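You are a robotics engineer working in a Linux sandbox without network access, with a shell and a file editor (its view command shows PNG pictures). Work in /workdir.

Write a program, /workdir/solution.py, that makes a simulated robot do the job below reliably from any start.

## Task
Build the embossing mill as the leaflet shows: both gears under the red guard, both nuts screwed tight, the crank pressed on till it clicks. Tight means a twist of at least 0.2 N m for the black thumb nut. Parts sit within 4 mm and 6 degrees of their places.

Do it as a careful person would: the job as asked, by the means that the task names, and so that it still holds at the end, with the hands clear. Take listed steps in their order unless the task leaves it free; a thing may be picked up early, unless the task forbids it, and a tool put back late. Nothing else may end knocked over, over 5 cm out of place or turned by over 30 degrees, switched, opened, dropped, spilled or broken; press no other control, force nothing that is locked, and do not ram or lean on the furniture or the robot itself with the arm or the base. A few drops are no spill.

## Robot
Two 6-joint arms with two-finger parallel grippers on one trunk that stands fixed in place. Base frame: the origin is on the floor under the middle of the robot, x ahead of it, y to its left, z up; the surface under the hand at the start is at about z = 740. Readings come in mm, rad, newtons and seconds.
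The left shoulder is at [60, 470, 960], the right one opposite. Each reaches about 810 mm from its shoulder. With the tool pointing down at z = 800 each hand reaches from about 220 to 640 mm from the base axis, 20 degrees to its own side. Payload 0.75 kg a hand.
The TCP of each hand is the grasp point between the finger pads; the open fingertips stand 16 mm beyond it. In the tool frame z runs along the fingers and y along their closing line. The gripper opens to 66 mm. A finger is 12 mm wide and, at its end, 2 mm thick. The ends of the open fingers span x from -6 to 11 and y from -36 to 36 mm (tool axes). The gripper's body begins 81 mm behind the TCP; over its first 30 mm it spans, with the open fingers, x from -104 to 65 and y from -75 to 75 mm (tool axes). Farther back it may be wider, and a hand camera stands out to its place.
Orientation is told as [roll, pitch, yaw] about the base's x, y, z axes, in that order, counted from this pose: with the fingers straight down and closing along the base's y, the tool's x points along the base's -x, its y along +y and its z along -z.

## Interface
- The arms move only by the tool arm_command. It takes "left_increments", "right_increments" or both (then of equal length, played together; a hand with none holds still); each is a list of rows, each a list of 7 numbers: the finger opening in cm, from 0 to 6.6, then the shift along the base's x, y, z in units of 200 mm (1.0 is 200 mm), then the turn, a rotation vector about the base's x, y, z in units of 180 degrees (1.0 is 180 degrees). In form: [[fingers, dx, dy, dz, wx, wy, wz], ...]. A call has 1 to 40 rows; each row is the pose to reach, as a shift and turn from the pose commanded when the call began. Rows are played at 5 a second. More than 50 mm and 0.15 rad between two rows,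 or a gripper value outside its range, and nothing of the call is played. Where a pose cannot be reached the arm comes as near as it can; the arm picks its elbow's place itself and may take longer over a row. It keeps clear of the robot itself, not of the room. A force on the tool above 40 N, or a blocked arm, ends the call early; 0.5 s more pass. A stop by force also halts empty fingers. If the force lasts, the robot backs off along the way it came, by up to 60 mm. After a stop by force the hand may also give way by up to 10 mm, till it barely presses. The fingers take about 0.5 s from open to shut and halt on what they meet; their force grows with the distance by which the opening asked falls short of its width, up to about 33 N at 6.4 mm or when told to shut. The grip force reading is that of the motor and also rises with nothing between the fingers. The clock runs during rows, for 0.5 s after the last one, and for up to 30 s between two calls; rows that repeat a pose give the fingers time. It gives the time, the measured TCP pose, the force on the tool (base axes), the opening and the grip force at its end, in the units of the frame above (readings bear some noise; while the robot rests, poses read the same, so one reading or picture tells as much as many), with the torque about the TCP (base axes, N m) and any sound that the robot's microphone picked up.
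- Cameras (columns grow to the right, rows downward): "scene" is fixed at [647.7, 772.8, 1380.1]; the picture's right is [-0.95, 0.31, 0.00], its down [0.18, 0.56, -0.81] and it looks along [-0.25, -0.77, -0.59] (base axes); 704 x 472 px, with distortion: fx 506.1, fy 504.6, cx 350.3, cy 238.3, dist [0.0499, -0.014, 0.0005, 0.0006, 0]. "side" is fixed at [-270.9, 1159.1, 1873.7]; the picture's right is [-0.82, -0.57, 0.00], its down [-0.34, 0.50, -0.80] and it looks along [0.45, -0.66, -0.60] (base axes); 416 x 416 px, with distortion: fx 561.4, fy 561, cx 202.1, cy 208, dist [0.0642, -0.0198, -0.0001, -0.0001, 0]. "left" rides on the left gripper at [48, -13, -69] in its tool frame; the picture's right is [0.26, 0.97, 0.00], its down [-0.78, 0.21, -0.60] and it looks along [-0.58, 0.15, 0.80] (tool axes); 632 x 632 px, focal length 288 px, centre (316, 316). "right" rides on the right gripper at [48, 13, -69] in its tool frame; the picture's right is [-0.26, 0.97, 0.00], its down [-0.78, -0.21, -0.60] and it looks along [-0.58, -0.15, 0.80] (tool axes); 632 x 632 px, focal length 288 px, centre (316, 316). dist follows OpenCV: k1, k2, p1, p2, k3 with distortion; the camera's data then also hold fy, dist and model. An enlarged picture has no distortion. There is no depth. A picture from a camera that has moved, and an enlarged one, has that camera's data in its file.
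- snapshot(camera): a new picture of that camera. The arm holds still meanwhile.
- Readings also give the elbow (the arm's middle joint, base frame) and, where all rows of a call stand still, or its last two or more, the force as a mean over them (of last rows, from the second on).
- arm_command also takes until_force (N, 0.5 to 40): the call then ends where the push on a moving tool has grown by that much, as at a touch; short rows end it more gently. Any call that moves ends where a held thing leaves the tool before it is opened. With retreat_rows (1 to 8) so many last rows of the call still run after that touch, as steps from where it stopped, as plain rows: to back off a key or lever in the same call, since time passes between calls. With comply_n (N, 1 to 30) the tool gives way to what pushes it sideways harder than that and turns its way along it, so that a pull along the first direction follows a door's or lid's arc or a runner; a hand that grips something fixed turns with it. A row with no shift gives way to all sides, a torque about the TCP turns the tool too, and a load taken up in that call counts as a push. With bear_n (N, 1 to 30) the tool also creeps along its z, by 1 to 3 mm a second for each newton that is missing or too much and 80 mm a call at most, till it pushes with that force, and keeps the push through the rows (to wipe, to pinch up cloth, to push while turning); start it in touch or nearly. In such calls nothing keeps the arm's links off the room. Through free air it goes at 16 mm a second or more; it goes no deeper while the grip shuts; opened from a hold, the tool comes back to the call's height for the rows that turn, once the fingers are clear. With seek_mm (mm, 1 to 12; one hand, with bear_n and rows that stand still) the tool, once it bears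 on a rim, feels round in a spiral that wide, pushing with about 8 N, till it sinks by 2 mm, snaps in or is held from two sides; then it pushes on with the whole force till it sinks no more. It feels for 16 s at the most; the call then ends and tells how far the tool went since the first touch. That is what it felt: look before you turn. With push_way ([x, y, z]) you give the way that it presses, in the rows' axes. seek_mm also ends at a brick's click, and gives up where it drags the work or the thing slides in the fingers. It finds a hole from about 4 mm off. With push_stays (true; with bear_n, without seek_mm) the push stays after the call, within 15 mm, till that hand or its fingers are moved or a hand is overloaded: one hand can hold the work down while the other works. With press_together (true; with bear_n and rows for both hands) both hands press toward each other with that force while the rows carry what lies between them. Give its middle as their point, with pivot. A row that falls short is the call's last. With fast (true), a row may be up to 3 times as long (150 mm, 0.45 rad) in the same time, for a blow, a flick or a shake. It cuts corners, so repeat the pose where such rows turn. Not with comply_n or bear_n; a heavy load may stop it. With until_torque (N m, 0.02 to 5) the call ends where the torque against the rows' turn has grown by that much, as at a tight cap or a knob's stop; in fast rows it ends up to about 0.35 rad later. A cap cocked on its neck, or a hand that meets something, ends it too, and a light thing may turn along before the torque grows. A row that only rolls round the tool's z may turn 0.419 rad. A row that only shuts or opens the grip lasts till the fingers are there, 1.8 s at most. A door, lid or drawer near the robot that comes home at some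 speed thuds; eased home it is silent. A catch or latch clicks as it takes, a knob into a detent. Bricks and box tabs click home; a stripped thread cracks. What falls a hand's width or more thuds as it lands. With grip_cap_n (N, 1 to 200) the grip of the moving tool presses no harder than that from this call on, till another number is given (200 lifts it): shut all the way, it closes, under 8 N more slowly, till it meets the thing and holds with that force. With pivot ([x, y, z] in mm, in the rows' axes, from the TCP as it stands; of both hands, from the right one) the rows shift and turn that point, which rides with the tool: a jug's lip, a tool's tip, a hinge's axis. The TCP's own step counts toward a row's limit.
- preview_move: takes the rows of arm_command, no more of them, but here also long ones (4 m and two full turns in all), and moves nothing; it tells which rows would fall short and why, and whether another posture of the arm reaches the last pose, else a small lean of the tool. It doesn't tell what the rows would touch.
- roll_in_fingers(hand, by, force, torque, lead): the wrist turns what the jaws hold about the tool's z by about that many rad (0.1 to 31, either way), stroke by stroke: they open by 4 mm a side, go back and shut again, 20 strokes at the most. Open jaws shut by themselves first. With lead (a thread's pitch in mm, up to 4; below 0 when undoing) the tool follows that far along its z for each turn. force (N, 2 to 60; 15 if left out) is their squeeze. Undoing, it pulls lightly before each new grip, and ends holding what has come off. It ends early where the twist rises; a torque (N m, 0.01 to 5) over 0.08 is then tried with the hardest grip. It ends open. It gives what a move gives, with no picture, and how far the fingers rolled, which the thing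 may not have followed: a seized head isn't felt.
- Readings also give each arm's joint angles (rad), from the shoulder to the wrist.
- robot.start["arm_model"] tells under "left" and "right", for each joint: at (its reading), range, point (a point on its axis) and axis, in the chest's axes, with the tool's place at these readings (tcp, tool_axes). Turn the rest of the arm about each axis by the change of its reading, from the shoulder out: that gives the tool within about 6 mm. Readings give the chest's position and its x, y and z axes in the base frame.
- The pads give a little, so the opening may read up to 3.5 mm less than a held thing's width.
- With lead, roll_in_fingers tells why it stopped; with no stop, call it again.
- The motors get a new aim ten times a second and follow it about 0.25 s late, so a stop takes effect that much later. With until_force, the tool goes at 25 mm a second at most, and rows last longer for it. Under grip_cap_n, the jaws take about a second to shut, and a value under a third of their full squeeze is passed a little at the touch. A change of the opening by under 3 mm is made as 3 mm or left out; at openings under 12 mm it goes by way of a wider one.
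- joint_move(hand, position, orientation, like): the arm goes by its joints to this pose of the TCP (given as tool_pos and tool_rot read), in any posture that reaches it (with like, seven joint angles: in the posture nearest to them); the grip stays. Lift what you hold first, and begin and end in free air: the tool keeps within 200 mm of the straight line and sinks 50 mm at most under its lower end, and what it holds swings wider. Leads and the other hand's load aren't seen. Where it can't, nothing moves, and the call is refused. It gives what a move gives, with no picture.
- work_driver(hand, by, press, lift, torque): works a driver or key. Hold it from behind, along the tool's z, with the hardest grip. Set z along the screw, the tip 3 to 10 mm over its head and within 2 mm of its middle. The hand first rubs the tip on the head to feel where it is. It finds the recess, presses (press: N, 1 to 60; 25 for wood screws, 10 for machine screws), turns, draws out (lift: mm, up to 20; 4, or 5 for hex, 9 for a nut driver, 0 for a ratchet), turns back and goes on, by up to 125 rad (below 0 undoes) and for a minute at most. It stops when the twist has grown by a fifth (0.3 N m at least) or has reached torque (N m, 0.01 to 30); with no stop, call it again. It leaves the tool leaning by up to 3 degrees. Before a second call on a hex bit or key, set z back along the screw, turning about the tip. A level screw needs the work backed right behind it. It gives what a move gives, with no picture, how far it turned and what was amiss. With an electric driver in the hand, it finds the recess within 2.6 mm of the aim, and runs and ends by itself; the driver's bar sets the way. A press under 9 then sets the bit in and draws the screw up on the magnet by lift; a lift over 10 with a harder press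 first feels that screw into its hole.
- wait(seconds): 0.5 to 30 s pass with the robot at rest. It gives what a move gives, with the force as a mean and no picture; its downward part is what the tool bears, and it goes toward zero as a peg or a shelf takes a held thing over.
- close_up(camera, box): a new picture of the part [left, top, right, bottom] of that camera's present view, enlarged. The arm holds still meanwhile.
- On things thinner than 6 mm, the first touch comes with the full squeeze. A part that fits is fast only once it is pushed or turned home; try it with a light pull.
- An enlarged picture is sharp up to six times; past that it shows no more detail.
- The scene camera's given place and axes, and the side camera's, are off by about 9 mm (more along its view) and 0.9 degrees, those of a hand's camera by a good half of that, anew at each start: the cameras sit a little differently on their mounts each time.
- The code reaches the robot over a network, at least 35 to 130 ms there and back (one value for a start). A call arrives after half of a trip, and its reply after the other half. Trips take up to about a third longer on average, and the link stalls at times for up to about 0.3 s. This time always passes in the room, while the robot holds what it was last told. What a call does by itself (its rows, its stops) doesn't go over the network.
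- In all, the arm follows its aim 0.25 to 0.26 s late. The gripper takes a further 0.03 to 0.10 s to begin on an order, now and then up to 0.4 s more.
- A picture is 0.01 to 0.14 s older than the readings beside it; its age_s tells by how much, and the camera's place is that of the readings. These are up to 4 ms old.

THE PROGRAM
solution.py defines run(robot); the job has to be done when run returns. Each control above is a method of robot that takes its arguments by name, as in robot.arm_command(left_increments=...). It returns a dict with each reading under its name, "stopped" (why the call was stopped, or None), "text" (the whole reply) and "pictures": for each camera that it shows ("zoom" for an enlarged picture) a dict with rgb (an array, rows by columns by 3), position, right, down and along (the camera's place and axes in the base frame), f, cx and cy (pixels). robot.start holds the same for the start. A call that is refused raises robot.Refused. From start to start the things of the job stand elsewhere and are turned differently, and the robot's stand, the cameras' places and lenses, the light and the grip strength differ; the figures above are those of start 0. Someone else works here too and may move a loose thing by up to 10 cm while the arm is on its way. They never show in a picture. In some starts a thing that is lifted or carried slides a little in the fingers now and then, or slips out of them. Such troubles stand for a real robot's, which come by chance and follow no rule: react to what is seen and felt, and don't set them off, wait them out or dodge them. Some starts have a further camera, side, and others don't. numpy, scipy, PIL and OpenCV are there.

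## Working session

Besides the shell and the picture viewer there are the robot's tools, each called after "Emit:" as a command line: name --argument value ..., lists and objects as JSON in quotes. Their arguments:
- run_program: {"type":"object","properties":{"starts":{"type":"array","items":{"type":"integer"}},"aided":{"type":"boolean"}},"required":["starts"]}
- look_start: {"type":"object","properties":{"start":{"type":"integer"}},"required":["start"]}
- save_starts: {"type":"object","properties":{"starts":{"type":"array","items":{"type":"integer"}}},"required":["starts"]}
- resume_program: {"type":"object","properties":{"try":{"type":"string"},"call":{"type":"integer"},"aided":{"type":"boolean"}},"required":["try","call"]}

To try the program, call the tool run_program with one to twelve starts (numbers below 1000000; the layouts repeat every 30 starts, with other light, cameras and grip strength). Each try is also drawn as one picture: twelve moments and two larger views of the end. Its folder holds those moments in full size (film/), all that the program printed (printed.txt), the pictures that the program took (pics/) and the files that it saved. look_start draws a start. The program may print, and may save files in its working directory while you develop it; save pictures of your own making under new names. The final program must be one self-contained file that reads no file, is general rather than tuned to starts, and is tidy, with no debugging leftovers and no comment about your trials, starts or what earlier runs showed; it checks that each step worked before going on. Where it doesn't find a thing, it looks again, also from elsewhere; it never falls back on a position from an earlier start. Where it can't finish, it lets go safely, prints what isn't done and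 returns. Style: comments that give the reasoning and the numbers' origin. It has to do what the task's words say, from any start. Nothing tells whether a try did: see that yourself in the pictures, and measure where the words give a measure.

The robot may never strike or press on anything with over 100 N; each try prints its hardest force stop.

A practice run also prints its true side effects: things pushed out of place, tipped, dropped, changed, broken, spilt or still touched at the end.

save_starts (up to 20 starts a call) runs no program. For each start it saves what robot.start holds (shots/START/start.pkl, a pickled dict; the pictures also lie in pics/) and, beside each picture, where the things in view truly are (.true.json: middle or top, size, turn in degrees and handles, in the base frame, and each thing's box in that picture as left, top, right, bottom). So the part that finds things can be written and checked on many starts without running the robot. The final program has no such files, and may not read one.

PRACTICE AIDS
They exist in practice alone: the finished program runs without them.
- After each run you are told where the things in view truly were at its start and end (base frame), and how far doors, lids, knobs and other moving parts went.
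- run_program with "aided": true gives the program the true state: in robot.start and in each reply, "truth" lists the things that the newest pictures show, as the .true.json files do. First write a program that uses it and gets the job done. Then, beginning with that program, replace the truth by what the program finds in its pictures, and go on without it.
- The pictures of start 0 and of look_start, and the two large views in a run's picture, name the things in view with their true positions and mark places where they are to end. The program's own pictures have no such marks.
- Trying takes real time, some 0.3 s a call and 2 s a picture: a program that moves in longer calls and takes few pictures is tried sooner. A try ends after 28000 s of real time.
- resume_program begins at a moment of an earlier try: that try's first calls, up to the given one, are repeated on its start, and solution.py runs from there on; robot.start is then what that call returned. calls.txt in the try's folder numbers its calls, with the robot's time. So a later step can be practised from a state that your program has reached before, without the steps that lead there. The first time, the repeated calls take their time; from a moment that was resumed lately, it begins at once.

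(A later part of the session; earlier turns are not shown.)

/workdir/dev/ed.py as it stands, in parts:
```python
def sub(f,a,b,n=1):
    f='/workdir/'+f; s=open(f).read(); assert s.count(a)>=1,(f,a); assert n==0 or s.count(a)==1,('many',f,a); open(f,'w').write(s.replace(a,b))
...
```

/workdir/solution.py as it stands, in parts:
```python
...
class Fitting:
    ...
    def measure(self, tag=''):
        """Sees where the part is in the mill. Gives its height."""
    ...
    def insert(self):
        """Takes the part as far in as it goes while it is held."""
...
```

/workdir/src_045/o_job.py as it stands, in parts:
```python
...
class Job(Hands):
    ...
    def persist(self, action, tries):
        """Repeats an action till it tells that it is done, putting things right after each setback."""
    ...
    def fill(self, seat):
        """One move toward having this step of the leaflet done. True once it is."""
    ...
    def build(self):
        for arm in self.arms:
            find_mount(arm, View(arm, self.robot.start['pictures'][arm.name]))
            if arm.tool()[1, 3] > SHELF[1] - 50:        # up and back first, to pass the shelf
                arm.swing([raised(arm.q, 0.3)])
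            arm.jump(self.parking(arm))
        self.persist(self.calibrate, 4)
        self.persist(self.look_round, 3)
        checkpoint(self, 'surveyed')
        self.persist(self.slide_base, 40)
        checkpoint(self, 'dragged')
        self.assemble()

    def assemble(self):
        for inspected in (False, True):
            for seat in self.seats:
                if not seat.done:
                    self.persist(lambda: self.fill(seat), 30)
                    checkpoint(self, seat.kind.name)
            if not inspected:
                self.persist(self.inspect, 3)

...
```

View /workdir/runs/045_start369/film.png

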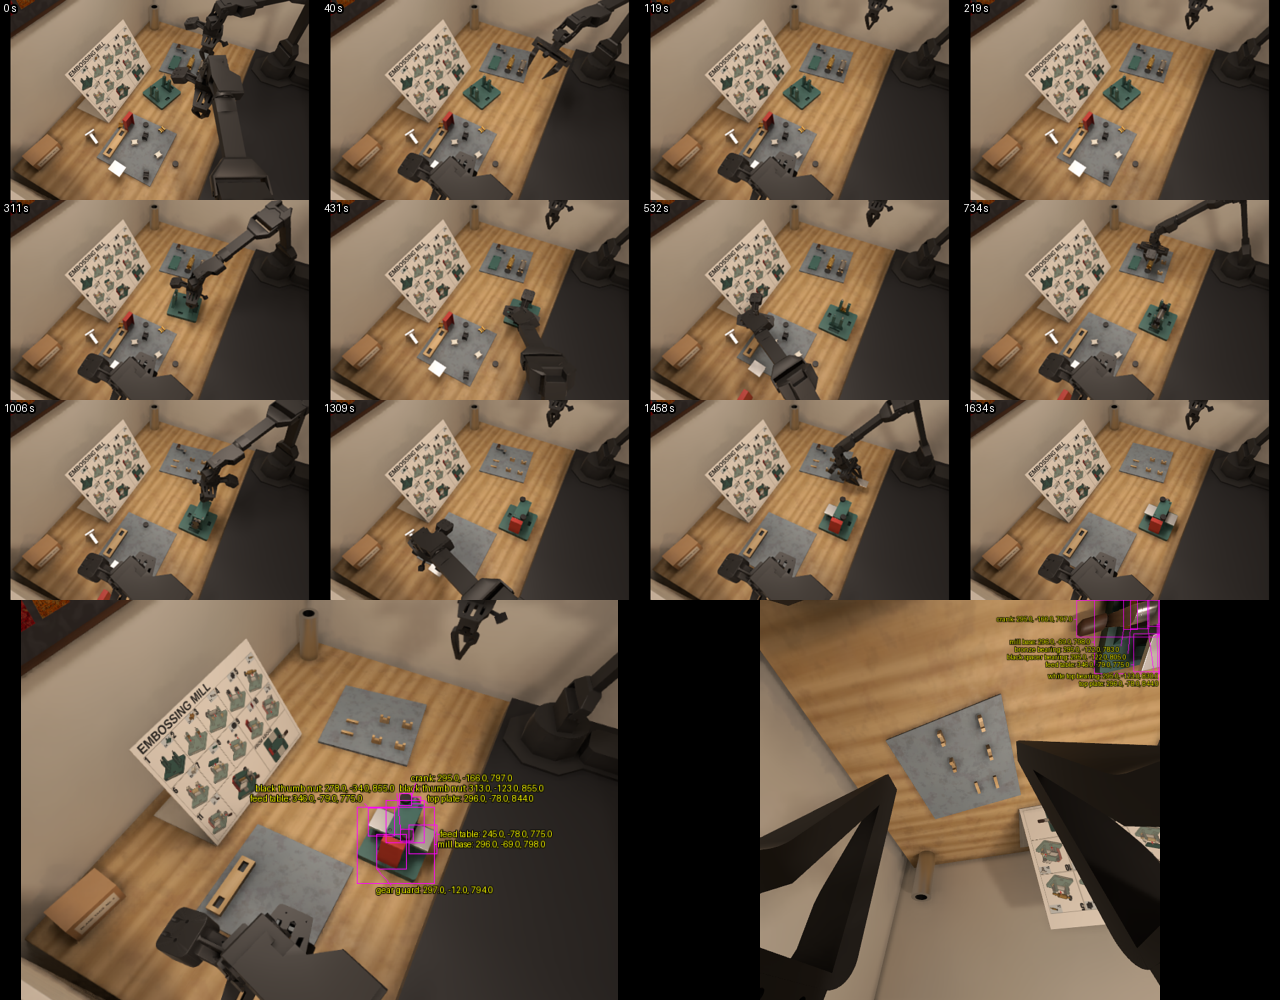

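```bash
cd /workdir && awk '$1>=822 && $1<=945' runs/045_start303/log.txt | grep -v "held\|local\|travel" | cut -c1-170 | head -90; grep -n "def check_seat" -B32 -A24 src/o_job.py | cut -d- -f2- | cut -c1-150
```

```text
826 base 0.63 45 #328
826    SURPRISE 43.86 0.63 
826 room 0.35 1.03 
828   HOVER [ 0.0 -1.4 -2.3] over entry 3.62 left 15.62 [-0.2  0.2 -0.2] [12.2 13.6 -1.6] 
830   HOVER [0.0 1.9 1.5] over entry 4.57 left 16.57 [-0.0 -0.1  0.2] [ 9.5 10.5 -2.5] 
832   HOVER [ 0.0 -3.8  1.0] over entry 2.36 left 14.36 [ 0.1 -0.1  0.2] [-6.6 -6.8 -4.3] 
834   HOVER [0.0 0.9 1.6] over entry 2.9 left 14.9 [0.2 0.2 0.1] [-5.4 -5.7 -2.7] 
838   DOWN [ 0.0 -1.2 -2.0] over entry -4.68 left 7.32 [ 0.1 -0.2  0.2] [ 3.4  1.3 -4.2] 
840   LOWERED [ 0.0  0.4 -0.8] over entry -11.19 left 0.81 [-0.5 -0.4  0.0] [10.7 10.9 -3.5] 
843 base 0.73 209 #341
844 see crank 0.19 188 [-5.7 11.2  4.9] [-2.6 34.1 -3.8] [317.5 -42.4 825.3] #342
846 base 0.79 239 #343
847 see crank 0.14 175 [4.3 9.4 0.1] [-4.1  9.9 -4.3] [327.4 -44.0 820.5] #344
849 base 0.78 123 #345
850 see crank 0.42 190 [-5.0  9.8  1.0] [9.6 8.6 0.6] [318.3 -43.6 821.4] #346
850 SITS [-9.5 -4.0  1.0] 10.45 
854 base 0.68 39 #347
854 SETBACK it does not sit in its place  @fill>finish>check_seat
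855 PLAN crank 2.06 right SHOVE [317.6 -69.9 792.2] [ -90.0 -108.0    0.0] 
857 see crank 0.06 146 [ 0.9  5.3 -0.5] [-2.0 -1.4  2.0] [319.2 -38.3 820.9] #348
861 see crank 0.22 138 [-1.7 11.6  6.2] [ 1.8 -2.5  2.2] [316.6 -32.0 827.6] #349
861 SETBACK it is not where it was  @fill>bring>shove>find_again
865 SURVEY 1 0 ['crank'] cpu 218
871 SURVEY 3 6 [] cpu 221
871 FOUND 
871 PLAN crank 1.35 right True [ 313.1 -129.4  748.8] [61.0  0.0 80.4] 
875 see crank 0.55 218 [-0.1  2.0 -0.2] [-0.6 -1.2 -0.4] [ 351.4 -136.0  748.2] #350
877 see crank 0.59 187 [-0.3 -0.6  0.5] [0.6 0.4 0.1] [ 351.1 -136.5  748.7] #351
878 settle [-0.0 -0.9  0.1] [ 0.3 -0.0  0.1] [ 2.7  3.2 -6.9 -3.8  8.6  7.1]  
879 gap 19.1 20.0 
884 base 0.92 54 #354
884 room 0.46 1.84 
886   HOVER [ 0.0  0.4 -1.9] over entry 4.61 left 16.61 [-0.1 -0.2 -0.4] [-0.6 -2.5 -2.4] 
888   HOVER [ 0.0 -0.6 -1.5] over entry 4.95 left 16.95 [ 0.1 -0.2 -0.1] [-0.7 -2.4 -2.6] 
890   HOVER [ 0.0 -1.5 -1.1] over entry 3.53 left 15.53 [-0.1 -0.2  0.1] [ 2.0  6.4 -2.8] 
894   DOWN [ 0.0 -0.3 -0.3] over entry -8.31 left 3.69 [0.0 0.0 0.3] [ 2.5  2.9 -6.1] 
896   LOWERED [ 0.0 -0.1 -0.3] over entry -13.8 left -1.8 [-0.1 -0.2 -0.0] [-0.3 -2.0 -3.4] 
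899 base 0.8 179 #365
900 see crank 0.57 210 [ 1.8 -2.5 -1.2] [ 5.9 -5.2 -0.6] [324.7 -53.3 819.2] #366
900 SITS [0.9 1.6 0.0] 5.46 
904 base 0.89 74 #367
905 settle [ 0.6 -2.5  0.8] [-0.0 -0.1 -0.1] [-2.1 -5.0 11.6  2.9 -5.2 -3.2]  
906 settle [-0.6 -0.7 -0.8] [ 0.0 -0.0  0.0] [-2.1 -2.0  0.6  0.9  1.8 -3.2]  
907 holder 49.5 5.04 
910 base 0.79 228 #368
912 settle [-2.7  0.3 -0.3] [-0.0  0.2  0.2] [-4.0  1.4 -4.1 -0.7 -1.0 -0.1]  
913 settle [-0.8 -1.2 -2.2] [-0.4  0.4 -0.2] [ 0.0 -2.6 -2.1  4.3  2.0 -9.1]  
914 settle [1.3 1.0 0.7] [-0.1  0.1  0.2] [  1.0  -2.6   9.9  15.3  -5.0 -14.1]  
916   PUSH 0 [86.5 -1.1 77.6] [ 1.7 -0.2 -2.3] 0  
917   PUSH 5 [81.4 -3.5 79.7] [ 1.6 -2.3 -4.3] 0  
918   PUSH 10 [80.6 -4.4 80.1] [-1.3 -4.3 -4.3] 0  
919   PUSH 15 [80.1 -3.2 80.5] [ 7.8 -5.7 -2.9] 0  
920   PUSH 20 [80.3 -3.2 81.1] [ 6.2 -6.8 -4.1] 0  
921   PUSH 25 [79.9 -4.9 80.6] [  6.1 -15.0  -2.3] 0  
922     SAID arm_command heard: snap 
922   PUSH 30 [78.7 -6.4 79.8] [  3.3 -20.2  -2.6] 1  
931 base 0.81 239 #369
932 see crank 0.56 207 [ 1.1  1.8 -0.8] [-5.7  2.7  0.2] [322.7 -45.1 819.6] #370
932 SITS [-6.7  1.3  0.0] 0.3 
932 CHECKPOINT crank 1426.3 cpu 224 MB 241 
934 base 0.83 143 #371
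935 see plate 0.86 204 [ 0.1 -0.3 -0.1] [-0.1  1.2  0.1] [316.3   8.5 843.2] #372
935 SITS [0.3 0.0 0.0] 1.19 
936 see nut 0.59 175 [-0.3 -0.1  0.1] [-0.3  0.8  0.7] [338.0 -33.3 855.4] #373
936 SITS [ 0.0 -0.3  1.1] 0.86 
937 see nut 0.62 178 [ 0.1 -1.3  0.7] [-0.6  0.3  1.0] [294.3  49.7 855.9] #374
937 SITS [1.3 0.0 1.6] 0.66 
938   flip 0 guard 0.93 82 0.63 108 0.8 
938   flip 1 guard 0.93 82 0.92 82 0.8 
938 see guard 0.93 82 [-0.2 -0.4 -1.2] [-0.8  0.2  0.3] [309.8  74.5 743.6] #375
938 SITS [ 0.4 -0.2  0.0] 0.9 
939 see table 0.89 61 [ 0.5  0.1 -3.3] [-0.1  0.4  0.0] [366.5  13.7 741.5] #376
939 SITS [-0.1  0.5 -0.8] 0.39 
940 see table 0.82 97 [ 0.3  1.1 -3.2] [ 0.9 -0.7 -0.1] [266.9   5.2 741.6] #377
940 SITS [-1.0  0.4 -0.7] 1.15 
941 see crank 0.65 60 [ 1.5 -1.4 -4.3] [0.2 0.0 0.4] [322.8 -46.6 816.1] #378
941 SITS [-5.1  1.3 -1.8] 0.23 
942 END 1433.3 cpu 226 
            for other in self.loose_parts():
                if unhindered and other is not part and unhindered.meets(part, other):
                    ahead = [unhindered.result(part, times) for times in (0.5, 1, 1.5, 2)]
                    offer(plan(self.arms, other, None, self.base.T, self.things, keep_free + ahead), other, 15)
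        if not options:
            self.look_round()
            raise Setback('no grip reaches the part')
        return min(options, key=lambda option: option[0])[1:]

    def sits(self, arm, seat, thing):
        """Whether a part is in its seat, by one picture; None if it doesn't show there."""
        goal, way = self.base.T @ thing.fitted, self.base.T[:3, :3] @ seat.way
        # The crank swings round the roller and, till it is pressed on, can creep out and droop.
        swings = seat.kind.name == 'crank'
        thing.T, thing.cov = goal, spread(0.5, 1 + 3 * swings)
        thing.cov[:3, :3] += np.outer(way, way) * (2 + 3 * swings + seat.early / 2) ** 2
        thing.cov[3:, 3:] += np.outer(way, way) * (15 * DEG * swings) ** 2
        if self.see(arm, thing, 4 + 4 * swings, seat.kind.seated) is None:
            return None
        seen = inv(self.base.T) @ thing.T
        off = seen[:3, 3] - seat.T[:3, 3]
        off[2] -= np.clip(off[2], -2.5, 0)      # it cannot be too low: pictures tell distances least well
        along = np.clip(off @ seat.way, *seat.run)
        note('SITS', off, seat.kind.angle(seat.T, seen) / DEG)
        # Three quarters of the 4 mm and 6 degrees that are allowed; the rest is for measuring.
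        # The loose crank droops by some 2 degrees for each mm that it is farther out.
        droop = (6 + 2 * max(along, 0)) * (swings and not seat.fast)
        if norm(off - along * seat.way) > 3 or seat.kind.angle(seat.T, seen) > (4.5 + swings + droop) * DEG:
            return False
        thing.fitted = pose(seat.T[:3, 3] + along * seat.way, seen[:3, :3] if swings else thing.fitted[:3, :3])
        return True

257:    def check_seat(self, seat):
        """Looks, from elsewhere too if need be, whether a part sits. If not, it is loose again."""
        thing, looks, seen = seat.thing, 0, []
        stops = itertools.chain([self.busy] if self.busy else [], self.tour(thing.centre(), 190, 3))
        for looks, arm in enumerate(filter(self.see_base, stops), 1):
            verdict = self.sits(arm, seat, thing)
            if verdict:
                return self.place_mill()
            seen += [] if verdict is None else [thing.T]
            if len(seen) == 2:
                break
        if looks < 2:
            self.base.lost = True
            raise Setback('the base is not where it was')
        seat.thing, thing.fitted, thing.lost = None, None, not seen
        thing.T = seen[-1] if seen else thing.T
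        raise Setback('it does not sit in its place')

    def fit(self, arm, seat, goal):
        """Puts the held part in its seat and lets go; a nut is screwed down first."""
        thing = arm.held
        for each in self.arms:
            each.clicks = 0
        seat.failed.append((self.base.T @ goal @ inv(arm.hold))[:3, :3])     # it only counts if there is a next time
        fitting = Fitting(self, arm, seat, goal)
```

```bash
cd /workdir && grep -c "does not sit" runs/04[1-5]_*/log.txt | grep -v ":0"; python3 dev/final.py && python3 dev/lint.py; wc -l solution.py; grep -nE "note\(|checkpoint|tag\b|open\(|pickle|import |truth|print\(" solution.py | cut -c1-140; awk 'length>120' solution.py | wc -l; grep -niE "trial|earlier run|practice|layout|start [0-9]|runs? " solution.py | cut -c1-160; sed -n 1,45p solution.py; tail -22 solution.py
```

```text
runs/045_start303/log.txt:1
undefined set()
unknown attrs {'append'}
unused set() {'force'}
3277 solution.py
16:import itertools
17:import os
21:import cv2
22:import numpy as np
23:from scipy.spatial.transform import Rotation
3271:        print('The embossing mill is built.')
3275:        print(f'Stopped, because {setback}. Not done: {undone or "the last look"}.')
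0
1142:        self.rise, self.play, self.way, self.early, self.foot, self.run = rise, play, way, early, foot, run
"""Builds the embossing mill.

The arms' readings are off by up to 20 mm and 6 degrees, and the parts fit within a millimetre.
So every move that matters is steered by fitting the parts' known shapes to enlarged pictures
from the hand cameras:

1. Pictures of the base calibrate both arms, and a round of the table finds every part.
2. The base is slid to a place that both hands reach from above.
3. The parts go in one by one in the leaflet's order, and each is looked at again in its seat.
   Each nut is tightened by its measured twist, and the crank is pressed on till it is heard.

A step that fails raises a Setback. The hand is then freed, whatever is lost is looked for, and
the step is planned anew.
"""

import itertools
import os

os.environ.setdefault('OPENBLAS_NUM_THREADS', '1')      # the matrices are small; more threads only wait

import cv2
import numpy as np
from scipy.spatial.transform import Rotation

cv2.setNumThreads(1)

# ----------------------------------------------------------------------------------------
# Poses. All lengths are mm, all angles rad. A pose is a 4 x 4 matrix; a small change of a
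# pose is six numbers (shift, then turn about the pose's own origin) in the outer frame's axes.
# ----------------------------------------------------------------------------------------

DEG = np.pi / 180
TABLE_Z = 740.0
UP = np.array([0.0, 0.0, 1.0])


def rot_x(a):
    c, s = np.cos(a), np.sin(a)
    return np.array([[1, 0, 0], [0, c, -s], [0, s, c]])


def rot_y(a):
    c, s = np.cos(a), np.sin(a)
    return np.array([[c, 0, s], [0, 1, 0], [-s, 0, c]])

    def leave(self):
        """Lets go of what is still held, and takes the hands clear."""
        for _ in range(6):
            try:
                if self.shaken:
                    self.free_hand()
                return self.park()
            except self.setbacks:
                self.shaken += 1


def run(robot):
    job = Job(robot)
    try:
        job.build()
        print('The embossing mill is built.')
    except job.setbacks as setback:
        job.shaken += 1
        undone = ', '.join(seat.kind.name for seat in job.seats if not seat.done)
        print(f'Stopped, because {setback}. Not done: {undone or "the last look"}.')
    finally:
        job.leave()
```

```bash
cd /workdir && sed -n 1,28p src/o_job.py; sed -n 130,177p src/o_job.py; sed -n 1,135p src/n_fastening.py; cat dev/final.py
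```

```text
# ----------------------------------------------------------------------------------------
# The job: look round, slide the base into reach, then follow the leaflet step by step.
# ----------------------------------------------------------------------------------------

# For the left hand, mirrored for the right: x, y, z, the lean outward and the turn. Between
# them they show each point of that side of the table twice, clear of the fingers.
LOOKOUTS = ((300, 140, 1040, 0.5, 1.6), (480, 220, 1100, 0.5, 1.6),
            (480, 380, 1100, 0.0, -1.2), (300, 300, 1100, 0.0, -0.4))
# What is kept free round the mill, in its frame: room for the hands, and more at the crank's end.
WORK_SPACE = Shape([box((-110, 150), (-100, 100), (0, 8))], (), 20.0)
# A part can only be hidden by one that comes this near to its middle.
HIDING_PLACE = Shape([box((-20, 20), (-20, 20), (0, 8))], (), 20.0)


class Job(Hands):
    """The leaflet's steps, and what is done when one of them fails."""

    def __init__(self, robot):
        super().__init__(robot)
        self.seats = leaflet()
        self.base.lost = True
        self.workplace = None
        self.pulls = 0
        self.clues = []             # where parts were lost
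        # A fit or a path that has no solution ends in one of the last three.
        self.setbacks = (Setback, robot.Refused, ValueError, IndexError, cv2.error)
        self.shaken = 0             # setbacks in a row that have left the busy hand wherever it was

            if arm.held:
                self.clues.append(apply(arm.tool(), (0, 0, TIP_Z)))
                self.things, arm.held = self.others(arm.held), None
            if arm.opening == 0:
                arm.grip(min(arm.gap + 12, FULL_GAP))
            if arm.tool()[2, 3] < TABLE_Z + 170:
                self.withdraw(arm)
        self.shaken = 0

    def take_stock(self):
        """Frees the hand if need be, and finds whatever has been lost."""
        if self.shaken:
            self.free_hand()
        if self.base.lost:
            self.find_base()
        for thing in [thing for thing in self.things if thing.lost]:
            self.clues.append(thing.centre())
            self.things.remove(thing)
        if self.clues:
            self.search()

    def persist(self, action, tries):
        """Repeats an action till it tells that it is done, putting things right after each setback."""
        reason = 'it takes too many moves'
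        for _ in range(tries):
            try:
                self.take_stock()
                if action():
                    return
            except self.setbacks as setback:
                note('SETBACK', setback, trace=True)
                reason, self.shaken = str(setback), self.shaken + 1
        raise Setback(reason)

    # --- sliding the base ---

    def clear_away(self, parts, places=()):
        """Takes the first of these parts that can be moved to a free spot, away from the mill and
        from the `places`. False if none can."""
        for part in parts:
            step = plan(self.arms, part, None, self.base.T, self.things, self.keep_free() + list(places))
            if step:
                note('CLEAR', part.kind.name, step.cost, step.arm.name, step.goal[:3, 3])
                self.pick(step.arm, part, step.grip)
                self.put_down(step.arm, step.goal)
                return True
        return False

# ----------------------------------------------------------------------------------------
# Making fast: the nuts are screwed down, and the crank is pressed home.
# ----------------------------------------------------------------------------------------

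PITCH = 1.0
STROKE = 2.6        # the wrist turns from -2.6 to 2.6 rad of its range of pi each way
NUT_OPENING = 36.0
TIGHT = 0.42        # N m: the 0.2 that is asked for, 0.1 for the wrist's friction, and a margin


class Screwing:
    """The fingertips' middle is 2.9 mm off the tool's axis, so the arm has to circle the nut's."""

    def __init__(self, hands, arm, seat, left):
        self.hands, self.arm, self.seat, self.nut = hands, arm, seat, seat.thing
        self.left = left            # how far the nut has yet to go down
        self.place()

    def place(self):
        self.nut.fitted = shifted(self.seat.T, UP * self.left)
        self.nut.T, self.nut.cov = self.hands.base.T @ self.nut.fitted, spread((0.5, 0.5, 2), 1)

    def roll(self):
        return self.arm.q[5] * self.arm.sign

    def around(self, roll):
        """The tool's pose for gripping the nut with the wrist at this angle."""
        tips = self.nut.T[:3, 3] - 1.5 * UP
        plain = self.arm.solve(by_the_tips(tips, DOWN))[5] * self.arm.sign
        return by_the_tips(tips, DOWN @ rot_z(roll - plain))

    def look(self):
        self.place()
        if self.hands.see(self.arm, self.nut, 2) is not None:
            self.left = max(self.nut.T[2, 3] - TABLE_Z - self.seat.T[2, 3], 0)

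    def regrip(self, roll, newtons):
        """Lets go, turns the wrist back, sees how far down the nut is, and grips it again."""
        arm = self.arm
        arm.grip(NUT_OPENING)
        rolls = np.linspace(self.roll(), roll, int(abs(roll - self.roll()) / 0.38) + 2)[1:]
        arm.follow(arm.solve(np.array([self.around(r) for r in rolls])), hold=1, fast=True)
        self.look()
        if abs(change(arm.tool(), self.around(roll))[:3]).max() > 2.5:
            arm.settle(self.around(roll), 2.5)
        arm.grip(0, newtons)
        if not 21 < arm.gap < 29:
            raise Setback('the nut is not on its stud')

    def stroke(self):
        """One turn of the wrist. True if the twist rose."""
        arm, start, T, axis = self.arm, self.roll(), self.arm.tool(), self.nut.T[:3, 3]
        turns = np.linspace(0, STROKE - start, int(abs(STROKE - start) / 0.38) + 2)[1:]
        path = arm.solve(np.array([pose(axis, rot_z(-turn)) @ pose(-axis) @ T for turn in turns]))
        stopped = arm.follow(path, hold=0, fast=self.left > 1.3, until_torque=0.12)     # gently as it comes to its seat
        note('  STROKE', self.left, self.roll() - start, arm.gap, arm.twist, arm.force, apply(inv(arm.tool()), axis), (stopped or '')[:70])
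        self.left = max(self.left - PITCH * (self.roll() - start) / (2 * np.pi), 0)
        if stopped:
            arm.rest()
        return bool(stopped)

    def tighten(self):
        """Small steps of the wrist alone, with the full squeeze, till the twist is there."""
        arm = self.arm
        self.regrip(-1.0, 200)
        twists = []
        while len(twists) < 40 and not (len(twists) > 1 and np.mean(twists[-2:]) > TIGHT):
            arm.play([arm.aim + np.r_[np.zeros(5), 0.03 * arm.sign]] * 2)
            twists.append(arm.twist)
        note('  TWISTS', self.left, np.array(twists) * 100)
        arm.follow([arm.q], hold=0)
        return np.mean(twists[-2:]) > TIGHT and self.left < 1.5

    def screw(self, gripped):
        """A light squeeze while running it down lets the nut centre itself between the pads."""
        for _ in range(16):         # the thread is 8.5 mm long, and a stroke makes 0.8
            if not gripped:
                self.regrip(-STROKE, 12)
            gripped, down = False, self.left < 0.2
            if (self.stroke() and self.left < 1.5 or down) and self.tighten():
                self.arm.grip(NUT_OPENING)
                self.nut.fitted = self.seat.T
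                return
        raise Setback('the nut does not come tight')


def press_crank(hands, seat):
    """One hand holds the mill by its top plate; the other pushes on the hub with its shut tips."""
    holder, pusher = sorted(hands.arms, key=lambda arm: apply(inv(hands.base.T), arm.shoulder)[0])
    face = seat.thing.fitted[0, 3] + 23.6      # the hub's outer face, before the push

    def holding():
        return hands.base.T @ by_the_tips((-8, 0, POST_TOP + 1), rot_y(-20 * DEG) @ DOWN @ rot_z(np.pi))

    def pushing(before):
        return hands.base.T @ by_the_tips((face + before, 0, seat.T[2, 3]), rot_y(45 * DEG) @ DOWN, tip_x=7.8)

    holder.opening = 64
    hands.travel(holder, backed(holding(), 60))
    hands.check_base(holder)
    holder.settle(holding(), 2.5)
    holder.grip(0)
    note('holder', holder.gap, hand_clearance(holding(), 62, hands.things))
    if not 46 < holder.gap < 54:
        raise Setback('the fingers did not close on the top plate')
    hands.busy = None               # it stays where it is while the other arm works
    try:
        pusher.opening = FULL_GAP
        hands.travel(pusher, shifted(pushing(25), UP * 20))
        hands.check_base(pusher)
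        pusher.grip(0, 8)
        pusher.settle(pushing(9), 1.5, 3)
        way = hands.base.T[:3, 0]
        holder.resistance = -12 * way
        holder.follow([holder.q], hold=1)
        # Friction in the joints takes about a quarter of each push; the arm stops itself at 40 N.
        for newtons in range(0, 45, 5):
            pusher.resistance = newtons * way
            stopped = pusher.follow([pusher.solve(pushing(-2))])
            note('  PUSH', newtons, apply(inv(hands.base.T) @ pusher.tool(), (7.8, 0, TIP_Z)), pusher.force, pusher.clicks, stopped or '')
            if stopped or pusher.clicks + holder.clicks:
                break
        pusher.resistance = np.zeros(3)
        pusher.follow(pusher.line(pushing(20)), hold=0)
    finally:
        holder.resistance, pusher.resistance = np.zeros(3), np.zeros(3)
        holder.rest()
        holder.grip(64)
        hands.withdraw(holder, 60)
        hands.park()
        hands.busy = holder
        hands.calibration.loosen(2, 2)
    if not pusher.clicks + holder.clicks:
        raise Setback('the crank did not click')
"""src -> clean solution.py: the same code without the logging statements."""
import ast,sys
sys.path.insert(0,'/workdir/dev'); from build import source
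def clean():
    s=source(); lines=s.split('\n'); t=ast.parse(s); drop=set()
    def is_log(n): return isinstance(n,ast.Expr) and isinstance(n.value,ast.Call) and getattr(n.value.func,'id','') in('note','checkpoint')
    for n in ast.walk(t):
        if is_log(n) or (isinstance(n,ast.If) and not n.orelse and all(map(is_log,n.body))):
            drop|=set(range(n.lineno-1,n.end_lineno))
    s='\n'.join(l for i,l in enumerate(lines) if i not in drop)
    import re
    s=re.sub(r"self\.measure\('[A-Z]+'\)","self.measure()",s)
    s=re.sub(r"self\.is_in\(depth, '[A-Z]+'\)","self.is_in(depth)",s)
    for a,b in [("def measure(self, tag=''):","def measure(self):"),("def is_in(self, depth, tag=''):","def is_in(self, depth):"),
                ("self.measure(tag)","self.measure()"),("except Setback as setback:\n            if arm.gap","except Setback:\n            if arm.gap")]:
        assert s.count(a)==1,a
        s=s.replace(a,b)
    assert 'note(' not in s and 'checkpoint' not in s and 'tag=' not in s
    compile(s,'solution.py','exec'); return s
if __name__=='__main__':
    open(sys.argv[1] if len(sys.argv)>1 else '/workdir/solution.py','w').write(clean())
```

```bash
cd /workdir && grep -n "persist(" src/*.py dev/*.py | cut -c1-150; python3 - <<'EOF'
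import sys; sys.path.insert(0,'/workdir/dev')
from ed import *
f='src/o_job.py'
sub(f, "def persist(self, action, tries):", "def persist(self, step, action, tries):")
sub(f, """                reason, self.shaken = str(setback), self.shaken + 1
""", """                reason, self.shaken = str(setback), self.shaken + 1
                print(f'Setback ({step}): {reason}.')
""")
sub(f, "self.persist(self.calibrate, 4)", "self.persist('calibration', self.calibrate, 4)")
sub(f, "self.persist(self.look_round, 3)", "self.persist('survey', self.look_round, 3)")
sub(f, "self.persist(self.slide_base, 40)", "self.persist('base', self.slide_base, 40)")
sub(f, "self.persist(lambda: self.fill(seat), 30)", "self.persist(seat.kind.name, lambda: self.fill(seat), 30)")
sub(f, "self.persist(self.inspect, 3)", "self.persist('last look', self.inspect, 3)")
sub('dev/final.py', """("self.measure(tag)","self.measure()"),""", """("self.measure(tag)","self.measure()"),("        self.force = np.array(reply[self.name + '_wrist_force'])\\n",""),""")
EOF
python3 dev/final.py && python3 dev/lint.py; grep -n "persist(\|print(\|\.force" solution.py | cut -c1-150; rm -rf src_046; cp -r src src_046; cp solution.py clean_046.py; rm -rf runs/03*/pics runs/04[0-3]*/pics
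```

```text
src/o_job.py:151:    def persist(self, action, tries):
src/o_job.py:367:        self.persist(self.calibrate, 4)
src/o_job.py:368:        self.persist(self.look_round, 3)
src/o_job.py:370:        self.persist(self.slide_base, 40)
src/o_job.py:378:                    self.persist(lambda: self.fill(seat), 30)
src/o_job.py:381:                self.persist(self.inspect, 3)
dev/x_crank2.py:12:    try: s.persist(lambda: s.fill(seat),3)
dev/x_fetch.py:22:        try: self.persist(lambda: one(KINDS[name]),12)
dev/x_full.py:57:                if not job.seats[0].thing: job.persist(job.slide_base,24); checkpoint(job,'dragged')
dev/x_tip.py:15:            s.persist(lambda: s.fill(seat),14); checkpoint(s,seat.kind.name)
undefined set()
unknown attrs {'append'}
unused set() set()
3033:    def persist(self, step, action, tries):
3043:                print(f'Setback ({step}): {reason}.')
3243:        self.persist('calibration', self.calibrate, 4)
3244:        self.persist('survey', self.look_round, 3)
3245:        self.persist('base', self.slide_base, 40)
3252:                    self.persist(seat.kind.name, lambda: self.fill(seat), 30)
3254:                self.persist('last look', self.inspect, 3)
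3271:        print('The embossing mill is built.')
3275:        print(f'Stopped, because {setback}. Not done: {undone or "the last look"}.')
```

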